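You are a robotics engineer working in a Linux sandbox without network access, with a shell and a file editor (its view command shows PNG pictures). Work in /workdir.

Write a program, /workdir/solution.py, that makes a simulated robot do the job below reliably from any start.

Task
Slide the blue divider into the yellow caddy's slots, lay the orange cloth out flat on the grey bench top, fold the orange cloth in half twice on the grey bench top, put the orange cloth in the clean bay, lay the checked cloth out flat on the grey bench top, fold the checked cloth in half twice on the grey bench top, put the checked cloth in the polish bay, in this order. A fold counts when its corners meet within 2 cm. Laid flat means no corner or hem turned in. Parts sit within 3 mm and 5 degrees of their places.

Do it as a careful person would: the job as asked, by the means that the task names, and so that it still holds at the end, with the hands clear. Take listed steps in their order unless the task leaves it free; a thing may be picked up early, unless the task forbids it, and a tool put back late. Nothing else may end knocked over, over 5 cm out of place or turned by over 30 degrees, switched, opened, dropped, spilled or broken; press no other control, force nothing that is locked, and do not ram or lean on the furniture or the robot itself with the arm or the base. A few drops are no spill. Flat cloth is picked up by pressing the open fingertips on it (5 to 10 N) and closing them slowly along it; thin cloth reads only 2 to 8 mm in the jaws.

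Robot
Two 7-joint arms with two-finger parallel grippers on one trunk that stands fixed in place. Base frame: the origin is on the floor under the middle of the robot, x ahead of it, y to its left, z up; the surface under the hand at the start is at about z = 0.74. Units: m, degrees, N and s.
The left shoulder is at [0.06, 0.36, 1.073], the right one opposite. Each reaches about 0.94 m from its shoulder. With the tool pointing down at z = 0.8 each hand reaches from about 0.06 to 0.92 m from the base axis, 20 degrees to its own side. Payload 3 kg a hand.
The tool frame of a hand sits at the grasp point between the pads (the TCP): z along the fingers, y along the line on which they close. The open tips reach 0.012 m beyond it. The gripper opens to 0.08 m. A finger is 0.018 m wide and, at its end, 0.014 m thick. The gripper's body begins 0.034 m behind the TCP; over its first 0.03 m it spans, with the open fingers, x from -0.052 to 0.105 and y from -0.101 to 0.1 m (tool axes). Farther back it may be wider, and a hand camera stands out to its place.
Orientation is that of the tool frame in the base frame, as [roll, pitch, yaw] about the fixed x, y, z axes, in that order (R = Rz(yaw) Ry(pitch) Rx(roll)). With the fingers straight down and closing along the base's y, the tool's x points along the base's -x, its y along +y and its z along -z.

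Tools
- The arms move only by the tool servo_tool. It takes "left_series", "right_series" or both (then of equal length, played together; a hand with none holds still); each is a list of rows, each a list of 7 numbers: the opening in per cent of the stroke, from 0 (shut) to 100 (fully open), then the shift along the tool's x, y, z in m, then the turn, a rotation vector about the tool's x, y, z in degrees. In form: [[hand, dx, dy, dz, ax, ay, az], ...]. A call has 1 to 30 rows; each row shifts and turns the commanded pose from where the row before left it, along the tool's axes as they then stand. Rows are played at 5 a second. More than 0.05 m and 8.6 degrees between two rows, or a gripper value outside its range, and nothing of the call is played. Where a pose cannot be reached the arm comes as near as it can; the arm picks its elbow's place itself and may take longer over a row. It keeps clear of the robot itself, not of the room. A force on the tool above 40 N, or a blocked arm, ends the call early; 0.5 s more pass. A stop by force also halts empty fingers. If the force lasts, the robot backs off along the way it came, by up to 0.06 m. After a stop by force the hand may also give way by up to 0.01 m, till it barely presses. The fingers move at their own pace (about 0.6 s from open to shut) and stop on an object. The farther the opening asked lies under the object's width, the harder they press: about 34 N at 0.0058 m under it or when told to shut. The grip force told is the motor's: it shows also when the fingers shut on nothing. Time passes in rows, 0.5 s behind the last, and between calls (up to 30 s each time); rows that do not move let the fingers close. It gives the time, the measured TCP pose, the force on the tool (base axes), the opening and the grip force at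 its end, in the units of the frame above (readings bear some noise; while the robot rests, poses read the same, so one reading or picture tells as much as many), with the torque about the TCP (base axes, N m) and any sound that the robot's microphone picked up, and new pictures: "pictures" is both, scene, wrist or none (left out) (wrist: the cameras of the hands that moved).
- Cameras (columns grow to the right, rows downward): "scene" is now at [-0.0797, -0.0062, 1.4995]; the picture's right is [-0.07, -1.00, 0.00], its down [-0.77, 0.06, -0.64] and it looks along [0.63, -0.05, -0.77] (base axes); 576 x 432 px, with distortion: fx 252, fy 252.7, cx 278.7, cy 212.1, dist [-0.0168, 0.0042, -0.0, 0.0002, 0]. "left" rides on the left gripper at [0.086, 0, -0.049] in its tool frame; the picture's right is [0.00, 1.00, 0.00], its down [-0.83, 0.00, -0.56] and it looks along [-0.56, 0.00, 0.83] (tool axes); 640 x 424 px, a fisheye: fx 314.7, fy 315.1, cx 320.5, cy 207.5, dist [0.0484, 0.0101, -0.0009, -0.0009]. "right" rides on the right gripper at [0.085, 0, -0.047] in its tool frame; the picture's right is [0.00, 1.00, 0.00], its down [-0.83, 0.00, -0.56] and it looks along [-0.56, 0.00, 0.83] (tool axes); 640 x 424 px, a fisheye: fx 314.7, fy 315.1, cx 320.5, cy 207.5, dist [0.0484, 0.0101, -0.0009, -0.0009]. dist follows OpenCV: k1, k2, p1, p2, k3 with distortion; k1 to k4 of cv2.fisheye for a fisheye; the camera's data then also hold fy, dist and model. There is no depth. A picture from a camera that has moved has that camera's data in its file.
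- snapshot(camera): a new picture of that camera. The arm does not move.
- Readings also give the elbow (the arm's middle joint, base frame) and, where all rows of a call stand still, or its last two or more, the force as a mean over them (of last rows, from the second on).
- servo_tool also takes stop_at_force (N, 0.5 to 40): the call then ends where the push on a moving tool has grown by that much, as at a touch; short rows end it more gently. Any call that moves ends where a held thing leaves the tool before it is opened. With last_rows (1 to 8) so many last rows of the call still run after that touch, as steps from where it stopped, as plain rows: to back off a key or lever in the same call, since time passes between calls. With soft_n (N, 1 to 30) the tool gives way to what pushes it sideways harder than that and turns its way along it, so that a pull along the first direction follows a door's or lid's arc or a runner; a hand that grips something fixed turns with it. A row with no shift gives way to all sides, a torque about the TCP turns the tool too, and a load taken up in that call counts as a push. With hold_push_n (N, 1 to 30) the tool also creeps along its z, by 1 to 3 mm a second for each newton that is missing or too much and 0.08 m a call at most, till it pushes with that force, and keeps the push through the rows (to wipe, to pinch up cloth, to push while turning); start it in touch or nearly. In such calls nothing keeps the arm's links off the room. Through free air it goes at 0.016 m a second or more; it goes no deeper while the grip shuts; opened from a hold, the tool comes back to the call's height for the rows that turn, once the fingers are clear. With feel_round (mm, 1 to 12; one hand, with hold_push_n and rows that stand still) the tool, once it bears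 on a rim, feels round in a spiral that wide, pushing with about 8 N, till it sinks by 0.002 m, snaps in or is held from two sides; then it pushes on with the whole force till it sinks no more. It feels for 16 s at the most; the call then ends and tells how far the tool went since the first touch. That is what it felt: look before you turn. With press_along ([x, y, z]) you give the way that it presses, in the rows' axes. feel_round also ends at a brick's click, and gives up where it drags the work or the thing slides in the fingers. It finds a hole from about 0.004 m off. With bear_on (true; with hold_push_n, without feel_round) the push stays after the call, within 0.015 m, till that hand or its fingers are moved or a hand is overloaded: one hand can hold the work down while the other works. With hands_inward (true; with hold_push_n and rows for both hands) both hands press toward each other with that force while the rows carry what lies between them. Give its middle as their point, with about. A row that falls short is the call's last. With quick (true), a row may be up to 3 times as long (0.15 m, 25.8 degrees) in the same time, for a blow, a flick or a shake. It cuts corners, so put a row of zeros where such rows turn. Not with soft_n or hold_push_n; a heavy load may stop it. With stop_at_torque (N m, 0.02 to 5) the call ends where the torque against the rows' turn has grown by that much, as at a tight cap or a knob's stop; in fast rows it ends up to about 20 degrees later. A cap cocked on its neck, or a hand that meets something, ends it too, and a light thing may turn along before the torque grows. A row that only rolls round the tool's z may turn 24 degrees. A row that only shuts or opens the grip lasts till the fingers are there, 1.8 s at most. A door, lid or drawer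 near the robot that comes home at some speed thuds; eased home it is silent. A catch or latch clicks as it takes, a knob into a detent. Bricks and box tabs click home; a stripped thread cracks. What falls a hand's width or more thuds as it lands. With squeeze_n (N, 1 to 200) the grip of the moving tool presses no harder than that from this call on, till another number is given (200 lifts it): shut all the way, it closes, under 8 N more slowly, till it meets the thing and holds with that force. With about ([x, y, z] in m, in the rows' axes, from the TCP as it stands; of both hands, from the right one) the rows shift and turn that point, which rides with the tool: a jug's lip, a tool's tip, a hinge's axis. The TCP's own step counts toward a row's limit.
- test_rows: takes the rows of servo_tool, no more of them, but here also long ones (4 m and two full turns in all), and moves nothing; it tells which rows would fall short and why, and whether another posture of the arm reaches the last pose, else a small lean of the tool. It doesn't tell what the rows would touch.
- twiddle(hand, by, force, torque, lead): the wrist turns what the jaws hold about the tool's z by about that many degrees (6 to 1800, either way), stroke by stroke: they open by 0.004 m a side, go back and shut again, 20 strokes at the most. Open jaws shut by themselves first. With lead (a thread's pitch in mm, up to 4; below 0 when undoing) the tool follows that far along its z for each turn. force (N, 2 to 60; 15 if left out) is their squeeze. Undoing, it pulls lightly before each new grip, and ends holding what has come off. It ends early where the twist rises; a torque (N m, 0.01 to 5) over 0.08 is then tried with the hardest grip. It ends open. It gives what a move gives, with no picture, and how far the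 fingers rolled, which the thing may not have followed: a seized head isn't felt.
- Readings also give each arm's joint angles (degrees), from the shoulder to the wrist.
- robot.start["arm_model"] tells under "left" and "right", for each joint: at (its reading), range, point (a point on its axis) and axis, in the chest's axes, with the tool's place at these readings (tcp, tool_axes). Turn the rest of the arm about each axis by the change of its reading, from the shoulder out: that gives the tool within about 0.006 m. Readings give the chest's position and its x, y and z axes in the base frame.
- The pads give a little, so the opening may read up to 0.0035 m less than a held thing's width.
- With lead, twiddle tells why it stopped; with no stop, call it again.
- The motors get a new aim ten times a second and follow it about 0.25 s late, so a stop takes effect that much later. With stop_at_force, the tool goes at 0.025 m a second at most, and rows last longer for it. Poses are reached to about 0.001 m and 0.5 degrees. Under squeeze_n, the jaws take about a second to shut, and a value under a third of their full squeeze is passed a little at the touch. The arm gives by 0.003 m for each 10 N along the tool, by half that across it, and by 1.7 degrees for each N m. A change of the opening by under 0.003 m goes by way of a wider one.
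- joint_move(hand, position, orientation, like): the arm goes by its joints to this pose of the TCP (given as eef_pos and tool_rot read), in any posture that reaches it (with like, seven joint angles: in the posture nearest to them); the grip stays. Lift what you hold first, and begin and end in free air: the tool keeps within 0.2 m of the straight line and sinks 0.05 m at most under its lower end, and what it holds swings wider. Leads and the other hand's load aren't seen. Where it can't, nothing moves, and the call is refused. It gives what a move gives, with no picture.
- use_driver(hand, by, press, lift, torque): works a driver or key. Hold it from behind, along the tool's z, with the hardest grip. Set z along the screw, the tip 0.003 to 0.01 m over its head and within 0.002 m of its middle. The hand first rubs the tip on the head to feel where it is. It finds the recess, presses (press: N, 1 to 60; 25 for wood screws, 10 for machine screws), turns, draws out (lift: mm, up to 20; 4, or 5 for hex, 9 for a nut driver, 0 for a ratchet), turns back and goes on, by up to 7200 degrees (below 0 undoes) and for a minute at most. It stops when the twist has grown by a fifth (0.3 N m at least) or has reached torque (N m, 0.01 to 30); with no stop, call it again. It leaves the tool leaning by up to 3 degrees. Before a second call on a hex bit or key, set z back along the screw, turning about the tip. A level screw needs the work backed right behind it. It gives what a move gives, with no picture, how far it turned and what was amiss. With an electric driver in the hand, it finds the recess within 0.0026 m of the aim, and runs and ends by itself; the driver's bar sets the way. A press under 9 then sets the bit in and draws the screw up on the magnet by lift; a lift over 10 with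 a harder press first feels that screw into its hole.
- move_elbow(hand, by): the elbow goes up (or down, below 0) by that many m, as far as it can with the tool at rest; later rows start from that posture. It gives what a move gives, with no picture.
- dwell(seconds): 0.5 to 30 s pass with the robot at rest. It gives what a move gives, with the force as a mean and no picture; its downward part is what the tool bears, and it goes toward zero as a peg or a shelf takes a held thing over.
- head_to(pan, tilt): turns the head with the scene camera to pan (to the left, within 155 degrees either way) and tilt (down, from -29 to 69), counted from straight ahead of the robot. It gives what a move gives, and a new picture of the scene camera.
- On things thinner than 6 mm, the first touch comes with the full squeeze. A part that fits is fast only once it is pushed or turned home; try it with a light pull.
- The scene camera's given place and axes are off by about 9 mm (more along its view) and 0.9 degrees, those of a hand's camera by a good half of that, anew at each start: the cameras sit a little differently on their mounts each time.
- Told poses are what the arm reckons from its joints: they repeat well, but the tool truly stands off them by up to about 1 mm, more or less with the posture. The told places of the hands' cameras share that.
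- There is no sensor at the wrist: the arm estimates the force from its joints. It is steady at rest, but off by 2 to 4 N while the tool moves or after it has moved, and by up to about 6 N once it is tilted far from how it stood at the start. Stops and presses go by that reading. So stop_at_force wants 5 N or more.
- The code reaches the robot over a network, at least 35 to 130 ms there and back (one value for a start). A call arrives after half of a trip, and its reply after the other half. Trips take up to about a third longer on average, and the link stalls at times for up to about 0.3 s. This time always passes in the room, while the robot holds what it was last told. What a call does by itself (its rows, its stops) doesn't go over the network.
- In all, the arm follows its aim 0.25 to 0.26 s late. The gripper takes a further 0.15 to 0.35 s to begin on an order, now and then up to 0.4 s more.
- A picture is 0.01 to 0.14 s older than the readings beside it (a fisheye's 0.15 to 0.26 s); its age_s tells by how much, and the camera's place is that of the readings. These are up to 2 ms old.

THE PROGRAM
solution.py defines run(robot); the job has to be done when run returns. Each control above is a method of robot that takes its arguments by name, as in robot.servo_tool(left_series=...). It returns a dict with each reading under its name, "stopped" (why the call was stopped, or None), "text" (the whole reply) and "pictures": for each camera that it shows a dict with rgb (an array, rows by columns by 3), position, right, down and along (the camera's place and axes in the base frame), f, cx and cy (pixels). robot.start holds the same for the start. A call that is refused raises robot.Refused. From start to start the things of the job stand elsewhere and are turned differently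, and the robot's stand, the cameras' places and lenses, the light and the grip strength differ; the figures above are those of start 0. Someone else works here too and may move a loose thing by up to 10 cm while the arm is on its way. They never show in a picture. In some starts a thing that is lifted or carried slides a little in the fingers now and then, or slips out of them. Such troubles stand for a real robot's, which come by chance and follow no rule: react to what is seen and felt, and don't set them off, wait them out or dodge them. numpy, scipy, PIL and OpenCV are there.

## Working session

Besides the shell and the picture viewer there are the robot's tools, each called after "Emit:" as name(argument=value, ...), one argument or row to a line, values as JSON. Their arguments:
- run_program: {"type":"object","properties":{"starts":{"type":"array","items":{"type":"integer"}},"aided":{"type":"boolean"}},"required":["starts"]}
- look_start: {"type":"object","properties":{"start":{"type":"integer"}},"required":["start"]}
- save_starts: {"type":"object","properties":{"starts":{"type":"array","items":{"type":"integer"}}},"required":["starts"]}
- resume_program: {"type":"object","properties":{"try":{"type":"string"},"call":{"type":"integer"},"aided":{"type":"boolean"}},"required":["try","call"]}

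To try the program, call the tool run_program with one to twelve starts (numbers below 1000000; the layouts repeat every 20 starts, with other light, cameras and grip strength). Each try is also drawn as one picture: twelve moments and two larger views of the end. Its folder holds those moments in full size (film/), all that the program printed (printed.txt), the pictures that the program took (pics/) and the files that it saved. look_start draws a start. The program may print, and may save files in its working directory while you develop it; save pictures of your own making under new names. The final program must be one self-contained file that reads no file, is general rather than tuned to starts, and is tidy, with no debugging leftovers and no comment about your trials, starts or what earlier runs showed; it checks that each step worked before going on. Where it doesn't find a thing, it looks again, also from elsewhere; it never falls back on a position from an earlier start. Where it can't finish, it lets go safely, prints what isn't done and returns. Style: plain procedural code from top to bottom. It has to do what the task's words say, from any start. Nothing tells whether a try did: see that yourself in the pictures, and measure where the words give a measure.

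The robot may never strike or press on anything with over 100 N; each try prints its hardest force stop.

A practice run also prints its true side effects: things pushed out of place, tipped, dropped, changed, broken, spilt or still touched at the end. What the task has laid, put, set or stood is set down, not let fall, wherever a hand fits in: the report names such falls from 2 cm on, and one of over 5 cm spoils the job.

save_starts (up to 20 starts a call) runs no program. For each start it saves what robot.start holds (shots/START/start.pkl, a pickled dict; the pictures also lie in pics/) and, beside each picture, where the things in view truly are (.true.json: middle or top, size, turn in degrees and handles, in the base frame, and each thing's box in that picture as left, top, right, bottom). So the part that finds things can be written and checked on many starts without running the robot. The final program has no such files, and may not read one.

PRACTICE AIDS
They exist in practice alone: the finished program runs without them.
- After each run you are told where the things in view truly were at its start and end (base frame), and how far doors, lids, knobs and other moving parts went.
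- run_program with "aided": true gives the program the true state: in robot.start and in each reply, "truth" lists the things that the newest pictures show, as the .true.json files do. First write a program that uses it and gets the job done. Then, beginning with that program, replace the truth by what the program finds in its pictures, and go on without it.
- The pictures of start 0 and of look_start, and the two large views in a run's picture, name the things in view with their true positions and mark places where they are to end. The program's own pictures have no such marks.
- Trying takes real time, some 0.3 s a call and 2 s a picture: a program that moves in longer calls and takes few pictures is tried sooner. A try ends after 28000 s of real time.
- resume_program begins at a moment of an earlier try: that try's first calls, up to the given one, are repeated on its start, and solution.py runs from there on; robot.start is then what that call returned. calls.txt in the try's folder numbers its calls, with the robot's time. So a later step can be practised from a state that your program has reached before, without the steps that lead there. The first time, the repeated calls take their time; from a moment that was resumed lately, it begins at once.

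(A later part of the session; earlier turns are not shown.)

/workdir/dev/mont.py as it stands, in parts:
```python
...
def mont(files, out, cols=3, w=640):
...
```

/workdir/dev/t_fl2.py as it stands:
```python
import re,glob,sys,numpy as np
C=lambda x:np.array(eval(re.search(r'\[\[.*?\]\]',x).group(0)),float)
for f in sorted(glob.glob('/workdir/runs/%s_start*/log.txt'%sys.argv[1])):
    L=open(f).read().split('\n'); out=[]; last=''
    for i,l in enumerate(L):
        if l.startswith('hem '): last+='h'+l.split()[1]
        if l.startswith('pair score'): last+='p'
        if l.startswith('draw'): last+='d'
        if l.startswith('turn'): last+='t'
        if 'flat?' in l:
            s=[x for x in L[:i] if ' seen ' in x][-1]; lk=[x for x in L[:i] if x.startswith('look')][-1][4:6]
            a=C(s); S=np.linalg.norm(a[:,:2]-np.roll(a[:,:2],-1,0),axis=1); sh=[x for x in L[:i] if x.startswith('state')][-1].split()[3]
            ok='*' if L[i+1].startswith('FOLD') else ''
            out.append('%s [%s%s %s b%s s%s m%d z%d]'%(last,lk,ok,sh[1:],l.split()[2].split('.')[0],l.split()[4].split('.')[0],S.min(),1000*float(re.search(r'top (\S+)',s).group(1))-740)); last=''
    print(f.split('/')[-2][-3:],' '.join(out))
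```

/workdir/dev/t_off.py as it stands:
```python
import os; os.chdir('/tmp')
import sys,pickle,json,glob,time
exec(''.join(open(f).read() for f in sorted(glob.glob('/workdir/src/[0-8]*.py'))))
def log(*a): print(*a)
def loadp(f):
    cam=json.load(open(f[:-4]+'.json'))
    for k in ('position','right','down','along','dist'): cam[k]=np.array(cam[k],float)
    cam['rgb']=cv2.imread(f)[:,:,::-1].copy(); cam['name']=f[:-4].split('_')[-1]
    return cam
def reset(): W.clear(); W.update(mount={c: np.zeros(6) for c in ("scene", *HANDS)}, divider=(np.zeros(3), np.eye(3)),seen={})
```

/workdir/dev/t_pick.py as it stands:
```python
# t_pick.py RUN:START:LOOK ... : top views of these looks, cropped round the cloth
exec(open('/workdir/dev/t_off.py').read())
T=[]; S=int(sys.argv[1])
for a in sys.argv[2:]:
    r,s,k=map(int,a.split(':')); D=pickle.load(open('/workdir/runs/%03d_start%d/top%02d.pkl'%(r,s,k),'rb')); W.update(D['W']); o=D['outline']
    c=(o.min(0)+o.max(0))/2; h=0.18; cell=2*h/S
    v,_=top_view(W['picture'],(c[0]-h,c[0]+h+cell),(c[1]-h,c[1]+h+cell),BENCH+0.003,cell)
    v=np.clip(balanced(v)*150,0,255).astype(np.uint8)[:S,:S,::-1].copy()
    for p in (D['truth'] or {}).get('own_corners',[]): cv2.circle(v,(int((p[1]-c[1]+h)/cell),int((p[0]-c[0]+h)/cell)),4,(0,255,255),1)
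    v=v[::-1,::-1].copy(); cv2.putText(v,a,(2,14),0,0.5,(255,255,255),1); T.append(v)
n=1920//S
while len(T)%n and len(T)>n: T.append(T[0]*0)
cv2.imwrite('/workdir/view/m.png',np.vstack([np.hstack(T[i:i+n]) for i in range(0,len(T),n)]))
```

```bash
cd /workdir; ls runs/035_start100/pics | head -40 | tr '\n' ' '; echo; cat dev/mont.py | head -30; cat dev/tools.py | head -40; sed -n 1,30p runs/035_start100/calls.txt | cut -c1-120
```

```text
000_left.json 000_left.png 000_right.json 000_right.png 000_scene.json 000_scene.png 002_left.json 002_left.png 003_right.json 003_right.png 006_left.json 006_left.png 007_right.json 007_right.png 009_left.json 009_left.png 010_right.json 010_right.png 013_left.json 013_left.png 016_left.json 016_left.png 018_left.json 018_left.png 023_left.json 023_left.png 025_left.json 025_left.png 028_left.json 028_left.png 038_left.json 038_left.png 041_left.json 041_left.png 043_left.json 043_left.png 048_left.json 048_left.png 050_left.json 050_left.png 
import sys, glob, cv2, numpy as np, os
def mont(files, out, cols=3, w=640):
    ims=[]
    for f in files:
        im=cv2.imread(f) if isinstance(f,str) else f
        h=int(w*0.6625)
        s=min(w/im.shape[1],h/im.shape[0])
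        im=cv2.resize(im,None,fx=s,fy=s,interpolation=cv2.INTER_AREA if s<1 else cv2.INTER_CUBIC)
        c=np.zeros((h,w,3),np.uint8); c[:im.shape[0],:im.shape[1]]=im[:h,:w]
        if isinstance(f,str): cv2.putText(c,os.path.basename(f)[:-4],(5,18),0,0.55,(0,255,255),1)
        ims.append(c)
    while len(ims)%cols: ims.append(np.zeros_like(ims[0]))
    cv2.imwrite(out,np.vstack([np.hstack(ims[i:i+cols]) for i in range(0,len(ims),cols)]))
if __name__=="__main__":
    a=sys.argv[1].split(":"); d=glob.glob("/workdir/runs/%03d_start%s"%(int(a[0]),a[1] if len(a)>1 else "*"))[0]
    files=sorted(glob.glob(d+'/pics/*.png'))
    cols=int(os.environ.get('C',3)); w=int(os.environ.get('W',640))
    if len(sys.argv)>2:
        keep=[]
        for a in sys.argv[2:]:
            if '-' in a and a[0].isdigit():
                lo,hi=map(int,a.split('-')); keep+=[f for f in files if lo<=int(os.path.basename(f)[:3])<=hi]
            elif a.isdigit(): keep+=[f for f in files if int(os.path.basename(f)[:3])==int(a)]
            else: keep+=sorted(glob.glob(d+'/'+a))
        files=keep
    mont(files,'/workdir/view/m.png',cols,w); print(len(files))
import glob, json, os, numpy as np, cv2
from base import *
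def rundir(n):
    a=str(n).split(":"); return glob.glob("/workdir/runs/%03d_start%s"%(int(a[0]),a[1] if len(a)>1 else "*"))[0]
def load(f):
    cam=json.load(open(f[:-4]+'.json'))
    for k in ('position','right','down','along','dist'): cam[k]=np.array(cam[k],float)
    cam['rgb']=cv2.imread(f)[:,:,::-1].copy()
    return cam
def pic(n,i): return load(glob.glob(rundir(n)+f'/pics/{i:03d}_*.png')[0])
def top(cam,x0,x1,y0,y1,z=0.742,res=0.001,marks=()):
    xs=np.arange(x1,x0,-res); ys=np.arange(y1,y0,-res)
    P=np.stack(np.broadcast_arrays(xs[:,None],ys[None,:],z),-1)
    uv=project(cam,P).astype(np.float32)
    im=cv2.remap(cam['rgb'][:,:,::-1].copy(),uv[...,0],uv[...,1],cv2.INTER_CUBIC)
    for i,m in enumerate(marks):
        q=on_level(cam,project(cam,np.array(m)),z) if len(m)==3 else m
        c=(int((y1-q[1])/res),int((x1-q[0])/res))
        cv2.circle(im,c,3,(0,255,255),1); cv2.putText(im,str(i),(c[0]+4,c[1]-4),0,0.5,(0,255,255),1)
    return im
def gain(im,g=1.5): return np.clip(im.astype(float)*g,0,255).astype(np.uint8)
1 3.0 s servo_tool
2 3.1 s snapshot
3 3.2 s snapshot
4 6.7 s servo_tool
5 6.8 s snapshot
6 6.9 s snapshot
7 9.8 s servo_tool
8 9.9 s snapshot
9 10.1 s snapshot
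10 13.5 s servo_tool
11 13.7 s snapshot
12 22.4 s servo_tool
13 22.6 s snapshot
14 25.6 s servo_tool
15 25.7 s snapshot
16 27.2 s servo_tool
17 29.6 s servo_tool
18 30.9 s servo_tool
19 31.0 s snapshot
20 33.3 s servo_tool
21 33.4 s snapshot
22 36.9 s servo_tool
23 37.1 s snapshot
24 41.8 s servo_tool
25 45.6 s servo_tool
26 47.2 s servo_tool
27 48.8 s servo_tool
28 50.0 s servo_tool
29 51.2 s servo_tool
30 54.1 s servo_tool
```

```bash
cd /workdir; cat > dev/t_held.py <<'E'
import sys,glob,json,os,cv2,numpy as np
sys.path.insert(0,'/workdir/dev')
from mont import mont
fs=[]
for s,lo,hi in ((100,0,200),(110,0,260)):
    for f in sorted(glob.glob('/workdir/runs/035_start%d/pics/*_left.json'%s)):
        fs.append(f)
import solution as S
E
ls runs/035_start100/pics/*_left.png | sed 's/.*\///' | tr '\n' ' '; echo; ls runs/035_start110/pics/*_left.png | sed 's/.*\///' | tr '\n' ' '; cd dev; python3 -c "
from mont import mont
a='/workdir/runs/035_start100/pics/%03d_left.png'
import glob
f=sorted(glob.glob('/workdir/runs/035_start100/pics/*_left.png'))
print([x[-12:-9] for x in f][:40])
mont([a%i for i in (23,25,28)]+[x for x in f if 64<=int(x[-12:-9])<=76][:3],'/workdir/view/m.png',3,500)"
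```

```text
000_left.png 002_left.png 006_left.png 009_left.png 013_left.png 016_left.png 018_left.png 023_left.png 025_left.png 028_left.png 038_left.png 041_left.png 043_left.png 048_left.png 050_left.png 061_left.png 063_left.png 066_left.png 071_left.png 073_left.png 083_left.png 085_left.png 088_left.png 092_left.png 095_left.png 097_left.png 098_left.png 108_left.png 111_left.png 113_left.png 118_left.png 120_left.png 122_left.png 123_left.png 125_left.png 128_left.png 137_left.png 140_left.png 142_left.png 146_left.png 149_left.png 151_left.png 160_left.png 163_left.png 165_left.png 169_left.png 171_left.png 180_left.png 
000_left.png 002_left.png 006_left.png 009_left.png 013_left.png 016_left.png 018_left.png 023_left.png 025_left.png 036_left.png 038_left.png 041_left.png 045_left.png 048_left.png 050_left.png 051_left.png 054_left.png 056_left.png 059_left.png 062_left.png 073_left.png 075_left.png 078_left.png 082_left.png 085_left.png 095_left.png 097_left.png 099_left.png 104_left.png 106_left.png 116_left.png 119_left.png 121_left.png 126_left.png 128_left.png 130_left.png 131_left.png 133_left.png 136_left.png 139_left.png 141_left.png 151_left.png 153_left.png 155_left.png 160_left.png 162_left.png 171_left.png 173_left.png 175_left.png 180_left.png 182_left.png 191_left.png ['000', '002', '006', '009', '013', '016', '018', '023', '025', '028', '038', '041', '043', '048', '050', '061', '063', '066', '071', '073', '083', '085', '088', '092', '095', '097', '098', '108', '111', '113', '118', '120', '122', '123', '125', '128', '137', '140', '142', '146']
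```

View /workdir/view/m.png

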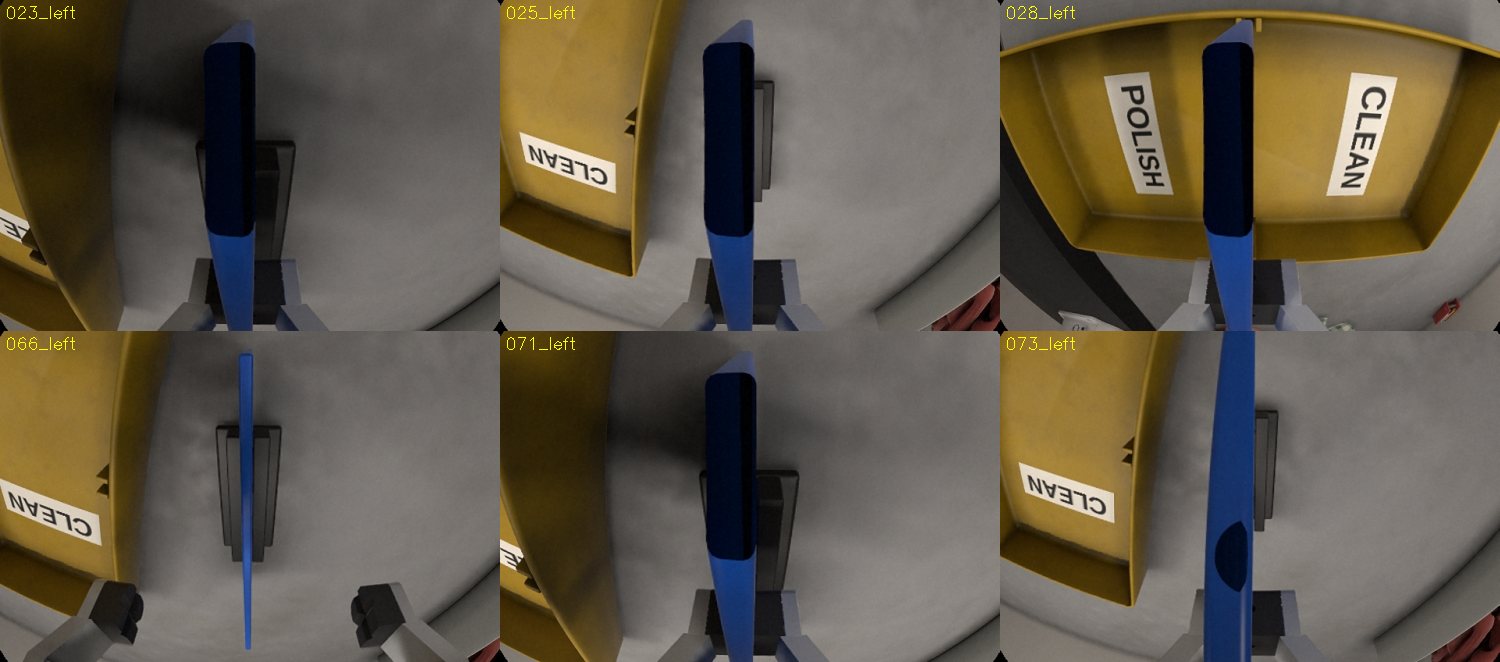

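```bash
cd /workdir; grep -hE "STOWED|FOLDED .* quad \[1[0-9][0-9]\. 1[0-9][0-9]\." runs/03[0-9]_start*/log.txt runs/04*/log.txt | cut -c1-150; grep -A14 -E "FOLDED True.*quad \[1[0-9][0-9]\. 1[0-9][0-9]\." runs/035_start102/log.txt | cut -c1-190 | head -40; python3 dev/t_line.py 035 103 104 107 109 | cut -c1-1200
```

```text
FOLDED [0.14 0.14] corners [2. 4. 2. 4.] sides 2 quad [135. 139. 139. 137.] PAIRS [ 4.  5.  6.  7.  7. 10.]
STOWED [ 5. 12. 17. 32. 32. 35.]
FOLDED [0.14 0.14] corners [1. 3. 2. 3.] sides 2 quad [135. 139. 139. 137.] PAIRS [ 4.  5.  6.  7.  7. 10.]
STOWED [ 18. 107. 108. 136. 190. 199.]
FOLDED [0.14 0.14] corners [1. 3. 2. 3.] sides 2 quad [135. 139. 139. 137.] PAIRS [ 4.  5.  6.  7.  7. 10.]
STOWED [ 6.  7. 10. 12. 13. 19.]
FOLDED [0.14 0.14] corners [1. 3. 2. 3.] sides 2 quad [135. 139. 139. 137.] PAIRS [ 4.  5.  6.  7.  7. 10.]
STOWED [4. 4. 5. 6. 7. 9.]
FOLDED False blunt 32 stray 26 quad [127. 169. 168. 131.] PAIRS [ 6.  6. 70. 70. 73. 73.]
FOLDED True blunt 5 stray 3 quad [135. 137. 139. 141.] PAIRS [ 4.  4. 10. 10. 13. 13.]
STOWED [142. 151.] out [77. 72.] area 1.05 PAIRS [ 3.  4.  6. 23. 24. 26.]
FOLDED False blunt 20 stray 30 quad [130. 161. 160. 138.] PAIRS [ 7. 10. 52. 53. 62. 63.]
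FOLDED False blunt 27 stray 30 quad [127. 162. 163. 135.] PAIRS [ 2. 11. 59. 60. 67. 69.]
FOLDED False blunt 27 stray 21 quad [131. 163. 158. 134.] PAIRS [ 9. 14. 55. 60. 67. 71.]
FOLDED False blunt 30 stray 26 quad [134. 165. 167. 130.] PAIRS [13. 21. 65. 68. 86. 88.]
FOLDED False blunt 28 stray 26 quad [130. 164. 166. 133.] PAIRS [ 5.  6. 68. 70. 73. 75.]
FOLDED False blunt 28 stray 29 quad [130. 160. 161. 131.] PAIRS [ 3.  5. 68. 69. 73. 74.]
FOLDED False blunt 31 stray 26 quad [132. 166. 163. 129.] PAIRS [ 8. 14. 65. 67. 78. 80.]
FOLDED False blunt 10 stray 18 quad [147. 136. 136. 146.] PAIRS [ 7. 10. 15. 37. 47. 52.]
FOLDED False blunt 27 stray 28 quad [134. 164. 157. 130.] PAIRS [ 4.  9. 66. 69. 71. 74.]
FOLDED True blunt 6 stray 3 quad [134. 141. 139. 137.] PAIRS [ 5.  7.  9. 10. 10. 12.]
STOWED [142. 141.] out [77. 76.] area 1.01 PAIRS [ 4.  7.  8.  8.  9. 10.]
FOLDED False blunt 9 stray 5 quad [135. 142. 140. 148.] PAIRS [ 4.  9. 13. 16. 16. 20.]
FOLDED False blunt 24 stray 14 quad [125. 129. 148. 162.] PAIRS [13. 23. 30. 35. 40. 63.]
FOLDED False blunt 14 stray 5 quad [133. 132. 131. 152.] PAIRS [ 6.  9. 15. 16. 17. 23.]
FOLDED True blunt 5 stray 2 quad [133. 135. 138. 141.] PAIRS [ 3.  3.  4.  9. 11. 12.]
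FOLDED True blunt 5 stray 3 quad [135. 137. 139. 141.] PAIRS [ 4.  4. 10. 10. 13. 13.]
   straighten right [29.7, 8.8, -24.5, 127.3, 4.9, 44.7, -78.1]
touch #165 t=383(1823) | L [0.5227, -0.0232, 0.7549] F[-1.1, 1.7, 3.5] w35.9 elb 0.19 [5, 8, 1, 127, 0, 44, -74]
pinch #166 t=386(1850) | L [0.5072, -0.0249, 0.7554] F[2.3, -0.9, 8.9] w4.1 elb 0.19 [5, 8, 1, 127, 0, 44, -74]
    edge ora [[396, 12, 746], [405, 14, 741], [401, 15, 743], [393, 10, 743]] open 0.23 top 0.764 sides [10, 5, 9, 5]
over bay #169 t=395(1912) | L [0.6866, 0.4149, 0.9082] F[-0.2, -3.1, -0.9] w3.7 elb 0.19 [5, 8, 1, 127, 0, 44, -74]
    hang ora [[747, 437, 796], [723, 406, 771], [729, 418, 771], [730, 419, 772]] open 0.08 top 0.909 sides [46, 13, 2, 34]
in bay #171 t=400(1954) | L [0.6855, 0.1956, 0.7689] F[-0.7, 0.1, -0.8] w3.7 elb 0.19 [5, 8, 1, 127, 0, 44, -74]
    stowed ora [[746, 298, 745], [728, 313, 746], [730, 316, 747], [730, 318, 749]] open 0.28 top 0.763 sides [23, 4, 3, 26]
STOWED [142. 151.] out [77. 72.] area 1.05 PAIRS [ 3.  4.  6. 23. 24. 26.]
ORANGE DONE #175 t=408(1982) | L [0.6705, 0.1921, 0.97] F[-2.1, -0.3, 0.2] w79.9 | R [0.6003, -0.3096, 0.9516] F[-0.5, 0.4, -0.3] w79.9 elb 0.19 [5, 8, 1, 127, 0, 44, -74]
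look14 #177 t=410(1988) elb 0.21 [9, 10, 1, 98, -24, 78, -73]
    seen che [[728, -482, 741], [826, -458, 741], [774, -392, 741], [720, -388, 741]] open 0.22 top 0.791 sides [101, 84, 54, 94]
state checked share 0.22 stalled 0 open 0.22
draw [ 0.742 -0.409] 43
103  ##DIVIDER 53##[7] 3:.28P[7/4.1] 4:.71P[3.0/5.3] 5:.95H2*[2/2] 6:.74S 7:.97H2**[2/2] 8:.73S 9:.98H2**[2/2] 10:.74S 11:.98 <F1[2/8]R 12:.93H2*[2/2] 13:.73S 14:.98 <F1[6/3.2]R 15:.93H2**[2/2] 16:.73S 17:.98 <F1[2/2] 18:ok14> <F2[6/7]R 19:ok22>[6/4.1]R 20:ok23>[6/7]R 21:ok24>[6/7]R 22:ok20> 23:.49Pf**[6/2] 24:.50Pf[3.9/8] 25:.49Pf[8/3.0] 26:.79H2[2/2] 27:.72S 28:.97 <F1[2/2] 29:ok11> <F2[2/5.3]R 30:ok14>[4.8/3.9] 31:BAD71> 32:.28Pf[6/6] t=857 
```

```bash
cd /workdir; cat dev/t_line.py; grep -hE "FOLDED" runs/035_start*/log.txt | grep -v "quad \[1[0-9][0-9]\. 1[0-9][0-9]\." | cut -c1-110 | awk '{print $2,$4,$6,$8,$9,$10,$11,$12,$13,$14,$15}' | column -c 200
```

```text
# one-line timeline per try
import sys,re,glob
for f in sorted(glob.glob('/workdir/runs/%s_start*/log.txt'%sys.argv[1]),key=lambda f:int(re.search(r'start(\d+)',f).group(1))):
    if len(sys.argv)>2 and re.search(r'start(\d+)',f).group(1) not in sys.argv[2].split(','): continue
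    s=''; look=0; t=0
    for l in open(f):
        m=re.search(r' t=(\d+)',l); t=int(m.group(1)) if m else t
        if l.startswith('look'): look=int(re.match(r'look(\d+)',l).group(1))
        elif l.startswith('state'): s+=' %d:%s'%(look,re.search(r'share (\S+)',l).group(1).lstrip('0'))
        elif re.match(r'hem \d|turn \d',l): s+=l[0].upper()+l.split()[1]
        elif l.startswith('slide'): s+='S'
        elif l.startswith('pair'): s+='P'+('f' if 'True' in l else '')
        elif l.startswith('draw'): s+='D'
        elif l.startswith('fetch'): s+=' FETCH'
        elif l.startswith('pinch'): s+='[%s]'%'/'.join('%.0f'%float(x) if not 2.5<float(x)<5.5 else x for x in re.findall(r' w([\d.]+)',l))
        elif l.startswith('SET DOWN'): s+='!'
        elif l.startswith('RESTORED'): s+='R'
        elif 'STOP call' in l: s+='*' if 'limit' in l else '^'
        elif 'SHORT' in l: s+='~'
        elif l.startswith('FOLD_') and 'True' in l: s+=' <F%d'%(1 if 'FIRST' in l else 2)
        elif l.startswith('FOLDED'):
            p=re.search(r'PAIRS \[(.*)\]',l); p=[int(float(x)) for x in p.group(1).split()] if p else [0]*6
            s+=' %d:%s%d>'%(look,'ok' if 'True' in l else 'BAD',p[1] if p[5]>200 else p[5])
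        elif l.startswith('STOWED'):
            p=re.search(r'PAIRS \[(.*)\]',l); s+=' STOWED%s'%(int(float(p.group(1).split()[-1])) if p else '')
        elif 'DONE' in l: s+=' ##%s %d##'%(l.split()[0],t)
    print(re.search(r'start(\d+)',f).group(1),s,'t=%d'%t,'\n')bash: column: command not found
```

```bash
cd /workdir; python3 dev/t_line.py 035 102,104,105,106,107,108,109,111 | sed 's/\[2\/2\]//g' | cut -c1-900; python3 dev/t_fl2.py 035 | cut -c1-330 | head -14
```

```text
102  ##DIVIDER 54##[6] 3:.29P~ 4:.29P[2/3.0] 5:.52Pf 6:.89H2^ 7:.78S 8:1.00 <F1 9:ok3> <F2^[2/3.7]R 10:ok6>[2.6/3.3]R 11:ok6>^^^[2/3.7]R 12:ok6>^[3.3/3.3] 13:ok13>[4.1] STOWED26 ##ORANGE 408## 14:.22D^[3.3] 15:.35Pf*[8/3.3] 16:.52P 17:.96 <F1[3.3/2] 18:ok7> <F2[2/3.3]R 19:ok5>[4.1/3.3] 20:BAD63> 21:.29P[2.6/6] 22:.31P[2.6/4.1] 23:.26Pf[3.3/2.6] 24:.37P~ 25:.37Pf[3.0/2] 26:.89H2[2.6/3.0] 27:.79S 28:.97 <F1[2/3.0] 29:ok10> <F2^[2/4.8]R 30:ok10>^[2/3.3]R 31:ok12>^[3.0/3.3] 32:BAD69> t=919 

104  ##DIVIDER 112##[7] 3:.28P[6/2.8] 4:.89H2[6/4.6] 5:.72S 6:.97 <F1[5.3/2] 7:BAD32> 8:.50P*[10/2] 9:.53P[9/2] 10:.98 <F1[4.9/11]R 11:.95H2^ 12:.74S 13:.98 <F1[2/11]R 14:.96H2*^ 15:.75S 16:.97H2** 17:.73S 18:.97 <F1[2/11]R 19:.95H2** 20:.73S 21:.97H2* 22:.73S 23:.97 <F1[2/11]R 24:.95H2** 25:.74S*~ 26:.81S 27:.97H2^ 28:.74S 29:.97H0 30:.63P** t=867 

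105  ##DIVIDER 49##[8] 3:.28P[2.7/9] 4:.72H2 5:.76S 6:.97 <F1^ 7:BAD32> 8:.51P[2.7/11] 9:.52P[3.1/3.1] 10:.54P[3.4/2.7] 11:.88H2^ 12:.74S 13:.97 <F1 14:ok4> <F2[3.4/4.1] 15:BAD88> 16:.29Pf[2/3.1] 17:.34Pf[3.1/3.4] 18:.32P[10/3.1] 19:.35P^[4.8/2.7] 20:.47Pf^[2.7/2] 21:.84H2^[2/2.7] 22:.74S 23:.97 <F1 24:ok7> <F2^[2.7/5.1]R 25:ok9>^[2/4.1]R 26:ok9>[3.7/4.1] 27:BAD75> 28:.29Pf^^[4.1/8] 29:.39Pf^ t=857 

106  ##DIVIDER 51##[4.8] 3:.28P^[2.6/4.4] 4:.70P[3.1/2] 5:.93H2 6:.72S 7:.95H2^ 8:.73S 9:.95 <F1[10/2]R 10:.94H2^* 11:.74S 12:.96 <F1[10/2]R 13:.94H2* 14:.73S 15:.95 <F1^ 16:ok7> <F2[3.1/4.6] 17:BAD74> 18:.28Pf[4.0/2.6] 19:.40Pf^^[2.9/2] 20:.29P^ 21:.96 <F1 22:ok6> <F2^[2/3.3]R 23:ok11>[3.5/3.3] 24:BAD80> 25:.28P[2.9/4.0] 26:.29P[2/10] 27:.30Pf^[2/3.3] 28:.57Pf^[2/4.6] 29:.74H2 30:.76S 31:.97 <F1 32:ok6> <F2[2/3.5]R 33:ok12>[3.7/3.7] 34:BAD52> t=910 

107  ##DIVIDER 50##[5.1] 3:.28P~ 4:.28P[2.7/3.2] 5:.63P[2.7/2] 6:.92H2 7:.70S 8:.93H2 9:.70S 10:.93H2* 11:.70S 12:.93H2 13:.70S 14:.94P[10/2.9] 15:.95T3 16:.95H0[2/2.9] 17:.63D**[2] 18:.36P[3.2/7] 19:.46Pf 20:.38Pf^[3.4/7]^~! 21:.16Pf[4.0/7] 22:.24P[2/3.2] 23:.51P[2.9/3.2] 24:.53P[2.9/4.0] 25:.64P[3.2/7] 26:.93T2 27:.92H2 28:.72S 29:.96H2* 30:.73S 31:.96 <F1 32:ok9> <F2[3.6/4.7] 33:BAD74> t=914 

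108  ##DIVIDER 55##[5.1] 3:.28P^[2/3.3] 4:.83H2 5:.72S 6:.97 <F1 7:ok5> <F2[4.0/3.9] 8:ok12>[4.5] STOWED10 ##ORANGE 283## 9:.21D[4.3] 10:.30Pf[3.7/2] 11:.55Pf[2/4.2] 12:.49Pf 13:.89H2 14:.78S 15:.99 <F1 16:ok8> <F2[2/3.7]R 17:ok11>[2/3.7]R 18:ok11>^[2/3.6]R 19:ok10>[2/3.7]R 20:ok9> 21:.50Pf* 22:.59P 23:.97H2* 24:.76S 25:.97H2*** 26:.79S 27:.98H0 28:.71S*~ 29:.71S*~ 30:.71S 31:.99 <F1 32:ok12> <F2[3.7/2]R 33:ok11>[3.3/2]R 34:ok11>[3.6/2]R 35:ok10>[3.7/2.9] 36:BAD20> t=975 

109  ##DIVIDER 93##[6] 3:.29P[2/2.7]~!^~ 4:.27P[2.7/4.5]^~! 5:.21D[8] 6:.18D[9] 7:.16P[8/2] 8:.44Pf[8/4.3] 9:.45P[6/2.9] 10:.46P[7/3.1] 11:.54Pf[11/3.1] 12:.53Pf^[2.9/4.3] 13:.68P 14:.90P[2.9/3.1] 15:.89T2 16:.91H2*[11/2] 17:.74S 18:.94H2*[11/2] 19:.76S 20:.96 <F1 21:BAD28> 22:.50Pf*^[5.4/2] 23:.60P[2/5.2] 24:.93H2^ 25:.71S 26:.95H2*[7/10] 27:.70S 28:.95H2*** t=875 

111  ##DIVIDER 53##[5.3] 3:.28P~ 4:.28P[2/3.7] 5:.51Pf 6:.87H2[10/2] 7:.74S 8:.98 <F1 9:ok3> <F2[2/2.9]R 10:BAD6> 11:.46Pf[4.6/2] 12:.51P 13:.96 <F1 14:ok5> <F2^[2/3.1]R 15:ok8>[2/4.0]R 16:ok9>[2/4.0]R 17:BAD9> 18:.46Pf*[5.1/2] 19:.51P[2.6/2] 20:.57P[3.3/2] 21:.57Pf 22:.87H0^ 23:.53P* 24:.91H2 25:.75S 26:.98 <F1 27:BAD29> 28:.50P*[2.9/2] 29:.52Pf[2.6/2] 30:.82H2^ 31:.74S 32:.97 <F1 33:BAD29> 34:.50P[3.1/8] t=868 

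100 
101 pp [05 .97 b8 s4 m260 z15] h2 [07 .98 b9 s4 m259 z11] h2 [09 .98 b10 s3 m258 z11] h2 [11* .98 b7 s3 m260 z12] ppppppph2 [23* .98 b4 s2 m270 z9]
102 ppph2 [08* .00 b3 s3 m275 z5] dpp [17* .96 b7 s5 m262 z12] ppppph2 [28* .97 b4 s6 m264 z8]
103 pp [05 .95 b11 s2 m256 z16] h2 [07 .97 b10 s3 m260 z12] h2 [09 .98 b9 s5 m263 z12] h2 [11* .98 b8 s3 m263 z11]  [12 .93 b10 s3 m243 z14] h2 [14* .98 b7 s4 m262 z11]  [15 .93 b9 s3 m234 z15] h2 [17* .98 b7 s4 m263 z11] ppph2 [28* .97 b5 s4 m261 z10]
104 ph2 [06* .97 b6 s3 m263 z5] pp [10* .98 b6 s4 m257 z17]  [11 .95 b6 s3 m252 z16] h2 [13* .98 b6 s4 m257 z14]  [14 .96 b10 s6 m250 z14] h2 [16 .97 b9 s5 m256 z14] h2 [18* .97 b8 s4 m255 z14]  [19 .95 b10 s6 m247 z14] h2 [21 .97 b9 s5 m255 z14] h2 [23* .97 b8 s5 m255 z14]  [24 .95 b10 s5 m246 z14] h2 [27 .97 b11 s7 m255 z14] h
105 ph2 [06* .97 b4 s4 m267 z6] ppph2 [13* .97 b6 s4 m271 z10] ppppph2 [23* .97 b6 s3 m256 z12]
106 pp [05 .93 b5 s3 m254 z15] h2 [07 .95 b4 s5 m258 z15] h2 [09* .95 b6 s3 m256 z15]  [10 .94 b8 s4 m248 z15] h2 [12* .96 b6 s4 m255 z15]  [13 .94 b8 s4 m248 z15] h2 [15* .95 b7 s7 m255 z15] ppp [21* .96 b8 s3 m265 z15] pppph2 [31* .97 b6 s5 m269 z7]
107 ppp [06 .92 b5 s4 m255 z17] h2 [08 .93 b5 s3 m259 z15] h2 [10 .93 b5 s3 m259 z15] h2 [12 .93 b6 s4 m260 z14] h2 [14 .94 b7 s4 m258 z15] p [15 .95 b8 s7 m264 z16] t [16 .95 b4 s5 m261 z15] h0dpppppppp [26 .93 b19 s6 m249 z25] t [27 .92 b14 s7 m256 z19] h2 [29 .96 b9 s3 m262 z11] h2 [31* .96 b6 s4 m266 z9]
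108 ph2 [06* .97 b7 s5 m263 z8] dppph2 [15* .99 b5 s4 m272 z11] pp [23 .97 b8 s4 m253 z17] h2 [25 .97 b11 s2 m253 z15] h2 [27 .98 b13 s3 m252 z15] h0 [31* .99 b5 s2 m272 z8]
109 ppddppppppppt [16 .91 b8 s8 m253 z20] h2 [18 .94 b5 s13 m257 z15] h2 [20* .96 b4 s6 m266 z13] pp [24 .93 b4 s8 m253 z15] h2 [26 .95 b5 s5 m254 z15] h2 [28 .95 b5 s5 m253 z15]
110 
111 ppph2 [08* .98 b4 s3 m274 z5] pp [13* .96 b6 s2 m260 z15] pppph0p [24 .91 b5 s6 m254 z24] h2 [26* .98 b6 s2 m273 z6] pph2 [32* .97 b4 s3 m268 z11]
```

```bash
cd /workdir; python3 dev/t_pick.py 400 35:104:29 35:104:30 35:107:16 35:107:17 35:108:27 35:108:28 35:111:22 35:111:23; for a in "104 29 30" "107 16 17" "108 27 31" "111 22 23"; do set -- $a; echo == $1; awk "/^look$2/,/^look$3/" runs/035_start$1/log.txt | grep -vE "straighten" | cut -c1-170; grep -A1 "^look$3" runs/035_start$1/log.txt | tail -1; done
```

```text
== 104
look29 #358 t=804(3137) elb 0.31 [36, 12, -5, 93, -19, 87, -56]
    seen ora [[424, -314, 742], [679, -303, 753], [696, -32, 741], [421, -37, 741]] open 0.98 top 0.754 sides [255, 272, 275, 277]
state orange share 0.97 stalled 1 open 0.98
   flat? blunt 9.8 stray 5.6 [270. 265. 270. 277.] true [ 4. 10.  4.  3.]
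hems [ 6. 21.  4.  8.] [ 7. 22. 10. 10.]
hem 0 off true [6. 0.]
touch #362 t=813(3152) | L [0.6581, -0.0523, 0.7548] F[0.7, -0.2, 4.5] w45.5 | R [0.6481, -0.2839, 0.755] F[-1.7, 3.0, 6.0] w45.8 elb 0.29 [14, 39, -6, 115, 9, 26, -86]
pinch #363 t=818(3177) | L [0.6586, -0.0529, 0.7545] F[1.1, -1.3, 7.7] w2.4 | R [0.6479, -0.2836, 0.7549] F[-1.9, -0.2, 9.2] w2.4 elb 0.29 [14, 39, -6, 115, 9, 27, -86]
taut 0.243 #366 t=823(3204) | L [0.5789, -0.0572, 1.023] F[1.1, -2.8, -0.6] w2.4 | R [0.5801, -0.2963, 1.0221] F[-2.0, 3.3, 3.2] w2.1 elb 0.24 [15, -1, -8, 127, 0, 54, -8
at edge #368 t=830(3248) | L [0.3093, -0.054, 0.7897] F[2.2, -6.0, 2.9] w2.4 | R [0.3069, -0.2925, 0.7919] F[-0.6, 4.0, -0.9] w2.1 elb 0.27 [15, 16, -4, 150, 10, 59, -88]
look30 #373 t=839(3272) elb 0.26 [26, -7, 12, 117, -17, 85, -47]
    seen ora [[460, -334, 741], [286, -308, 641], [284, -41, 649], [476, -58, 741]] open 0.69 top 0.746 sides [202, 267, 214, 276]
== 107
look16 #176 t=401(1664) elb 0.30 [26, 10, 7, 96, -21, 88, -54]
    seen ora [[466, -330, 752], [734, -281, 755], [695, -22, 741], [423, -69, 743]] open 0.96 top 0.755 sides [272, 262, 276, 265]
state orange share 0.95 stalled 5 open 0.96
   flat? blunt 4.9 stray 5.2 [265. 270. 260. 275.] true [1. 3. 4. 2.]
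hems [16.  6. 16. 10.] [ 4. 18.  9. 30.]
hem 0 off true [5. 2.]
touch #178 t=407(1675) | L [0.6618, -0.0482, 0.7541] F[2.3, -0.8, 4.7] w46.0 | R [0.6964, -0.2674, 0.7531] F[0.4, -0.2, 2.4] w45.6 elb 0.26 [4, 45, 4, 103, -5, 32, -88]
pinch #179 t=413(1706) | L [0.6612, -0.049, 0.7538] F[-1.0, 0.9, 7.6] w2.5 | R [0.6967, -0.267, 0.7528] F[-1.4, 0.6, 7.4] w2.9 elb 0.26 [4, 45, 4, 103, -5, 32, -88]
taut 0.235 #182 t=418(1734) | L [0.5798, -0.0589, 1.0222] F[-2.0, -3.5, -1.0] w2.5 | R [0.5798, -0.2893, 1.0219] F[0.5, 2.4, 0.0] w2.9 elb 0.24 [2, -1, 6, 127, 0, 54, -83
at edge #184 t=425(1781) | L [0.3085, -0.0531, 0.7906] F[0.4, -3.4, 3.3] w2.5 | R [0.3088, -0.2852, 0.7905] F[1.1, 3.1, 1.6] w2.9 elb 0.24 [0, 17, 11, 150, 6, 58, -84]
look17 #189 t=434(1807) elb 0.27 [13, -7, 25, 116, -16, 85, -49]
    seen ora [[473, -315, 747], [304, -306, 649], [284, -46, 645], [473, -42, 741]] open 0.68 top 0.751 sides [196, 261, 212, 273]
== 108
look27 #313 t=758(3209) elb 0.30 [33, 8, 0, 99, -20, 87, -54]
    seen che [[420, -304, 745], [672, -295, 755], [700, -33, 746], [425, -29, 744]] open 0.99 top 0.755 sides [252, 264, 275, 275]
state checked share 0.98 stalled 1 open 0.99
   flat? blunt 13.0 stray 3.7 [268. 272. 276. 271.] true [ 5. 23.  1.  1.]
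hems [ 6. 19.  3.  7.] [ 1. 28.  1.  7.]
hem 0 off true [ 6. 11.]
touch #315 t=766(3227) | L [0.6623, -0.0525, 0.753] F[0.9, -1.6, 2.6] w45.6 | R [0.6453, -0.2838, 0.7543] F[-1.6, -0.2, 4.5] w45.7 elb 0.27 [10, 38, -3, 116, 4, 25, -82]
pinch #316 t=777(3279) | L [0.6627, -0.053, 0.7527] F[0.6, 0.6, 5.4] w2.4 | R [0.6464, -0.2834, 0.7544] F[-1.8, 1.6, 6.8] w2.4 elb 0.27 [10, 38, -3, 116, 4, 26, -82]
taut 0.242 #319 t=782(3307) | L [0.5788, -0.0553, 1.0225] F[1.3, -4.0, 0.7] w2.4 | R [0.5799, -0.296, 1.0216] F[-1.6, 4.7, -0.1] w2.4 elb 0.24 [12, -1, -5, 127, 0, 54, -8
at edge #321 t=789(3345) | L [0.3085, -0.0548, 0.7893] F[0.3, -1.8, 1.3] w2.4 | R [0.3077, -0.2916, 0.7912] F[0.7, 1.8, -0.5] w2.2 elb 0.27 [14, 16, -3, 150, 10, 58, -88]
look28 #326 t=797(3370) elb 0.27 [26, -7, 13, 117, -17, 86, -47]
    seen che [[459, -329, 741], [303, -296, 654], [293, -32, 658], [482, -54, 741]] open 0.69 top 0.746 sides [182, 264, 208, 276]
state checked share 0.71 stalled 2 open 0.69
slide
touch #328 t=804(3381) | L [0.4656, -0.0689, 0.7532] F[1.4, -1.5, 4.0] w19.8 | R [0.4438, -0.3117, 0.7537] F[-3.3, -0.4, 7.5] w19.6 elb 0.26 [9, 21, -1, 155, 5, 4, -81]
   STOP call 329 stopped in row 4 (right hand): the force on the tool passed its limit at 40 N (the readings are from after the stop); the commanded pose is now the me
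   SHORT [[0.212, 0.0, 0.001, 0.1, 0.0, 0.0], [0.213, 0.0, 0.003, 0.0, 0.0, 0.2]] stopped in row 4 (right hand): the force on the tool passed its limit at 40 N (the readi
slid #329 t=806(3386) | L [0.4746, -0.069, 0.7531] F[2.7, -1.5, 3.6] w19.9 | R [0.4524, -0.312, 0.7547] F[-1.5, 0.6, 0.2] w19.6 elb 0.26 [9, 21, -1, 154, 5, 5, -81]
look29 #332 t=810(3398) elb 0.30 [23, 11, 8, 95, -22, 87, -55]
    seen che [[461, -330, 741], [300, -285, 657], [294, -21, 676], [493, -53, 741]] open 0.73 top 0.749 sides [187, 265, 212, 279]
state checked share 0.71 stalled 2 open 0.73
slide
touch #334 t=818(3407) | L [0.4784, -0.0681, 0.7532] F[-1.2, 0.9, 1.1] w19.5 | R [0.4496, -0.3108, 0.7538] F[-3.1, -0.7, 8.0] w19.9 elb 0.25 [7, 21, 0, 154, 0, 5, -76]
   STOP call 335 stopped in row 3 (right hand): the force on the tool passed its limit at 40 N (the readings are from after the stop); the commanded pose is now the me
   SHORT [[0.212, 0.0, 0.002, 0.0, 0.0, 0.0], [0.212, 0.0, 0.002, 0.0, 0.0, 0.0]] stopped in row 3 (right hand): the force on the tool passed its limit at 40 N (the readi
slid #335 t=819(3411) | L [0.4782, -0.068, 0.7534] F[0.4, -0.6, 0.7] w19.5 | R [0.4501, -0.3107, 0.7541] F[0.6, 0.4, 0.6] w19.9 elb 0.25 [7, 21, 0, 154, 0, 5, -76]
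look30 #338 t=824(3420) elb 0.30 [19, 12, 13, 94, -23, 88, -54]
    seen che [[461, -330, 741], [300, -285, 657], [294, -21, 676], [494, -54, 741]] open 0.72 top 0.748 sides [187, 265, 213, 278]
state checked share 0.71 stalled 2 open 0.72
slide
touch #340 t=831(3429) | L [0.4773, -0.0677, 0.7536] F[0.9, -2.0, 1.4] w19.9 | R [0.4494, -0.3117, 0.7539] F[-2.0, -0.7, 2.7] w19.6 elb 0.25 [5, 21, 1, 154, -5, 5, -73]
slid #341 t=835(3442) | L [0.69, -0.0674, 0.7529] F[0.2, -1.4, 4.7] w19.9 | R [0.6621, -0.3117, 0.7538] F[-3.2, -0.8, 5.6] w19.6 elb 0.24 [2, 40, 2, 112, -3, 28, -77]
look31 #344 t=839(3451) elb 0.30 [23, 12, 9, 94, -22, 88, -54]
    seen che [[672, -330, 741], [402, -295, 741], [431, -21, 741], [706, -54, 741]] open 1.0 top 0.748 sides [272, 276, 277, 278]
== 111
look22 #243 t=547(2472) elb 0.29 [54, 16, -22, 90, -14, 89, -55]
    seen ora [[461, -269, 741], [455, 3, 741], [675, 10, 744], [679, -264, 743]] open 0.9 top 0.749 sides [272, 220, 274, 218]
state orange share 0.87 stalled 1 open 0.9
hems [ 4. 37. 12. 33.] [ 3. 38.  4. 34.]
hem 0 off true [22. 22.]
touch #247 t=556(2488) | L [0.665, -0.0095, 0.7553] F[-1.9, 1.4, 5.1] w46.2 | R [0.6669, -0.2431, 0.7543] F[-0.1, -1.6, 3.0] w45.8 elb 0.25 [19, 42, -8, 109, 10, 30, -86]
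   STOP call 248 stopped in row 11 (right hand): the held thing left the tool; the commanded pose is now the measured one
pinch #249 t=563(2527) | L [0.6658, -0.0103, 0.7554] F[-2.3, -1.9, 3.2] w2.2 | R [0.668, -0.2425, 0.7543] F[0.5, -1.0, 5.3] w2.2 elb 0.25 [19, 42, -7, 109, 10, 30, -86]
taut 0.242 #252 t=567(2554) | L [0.5793, -0.0056, 1.0224] F[0.0, -5.0, -0.3] w2.2 | R [0.5806, -0.2462, 1.0223] F[0.6, 4.7, -1.2] w2.2 elb 0.20 [23, 0, -10, 126, 0, 54, -
at edge #254 t=574(2598) | L [0.3542, -0.004, 0.7926] F[-0.3, -5.7, 1.2] w2.2 | R [0.3547, -0.2437, 0.7928] F[1.5, 5.5, -0.2] w2.2 elb 0.24 [21, 21, -5, 140, 14, 64, -86]
look23 #259 t=582(2635) elb 0.23 [38, -1, 6, 110, -17, 88, -43]
    seen ora [[491, -262, 751], [492, 10, 746], [342, 9, 618], [343, -262, 618]] open 0.59 top 0.751 sides [272, 197, 271, 199]
```

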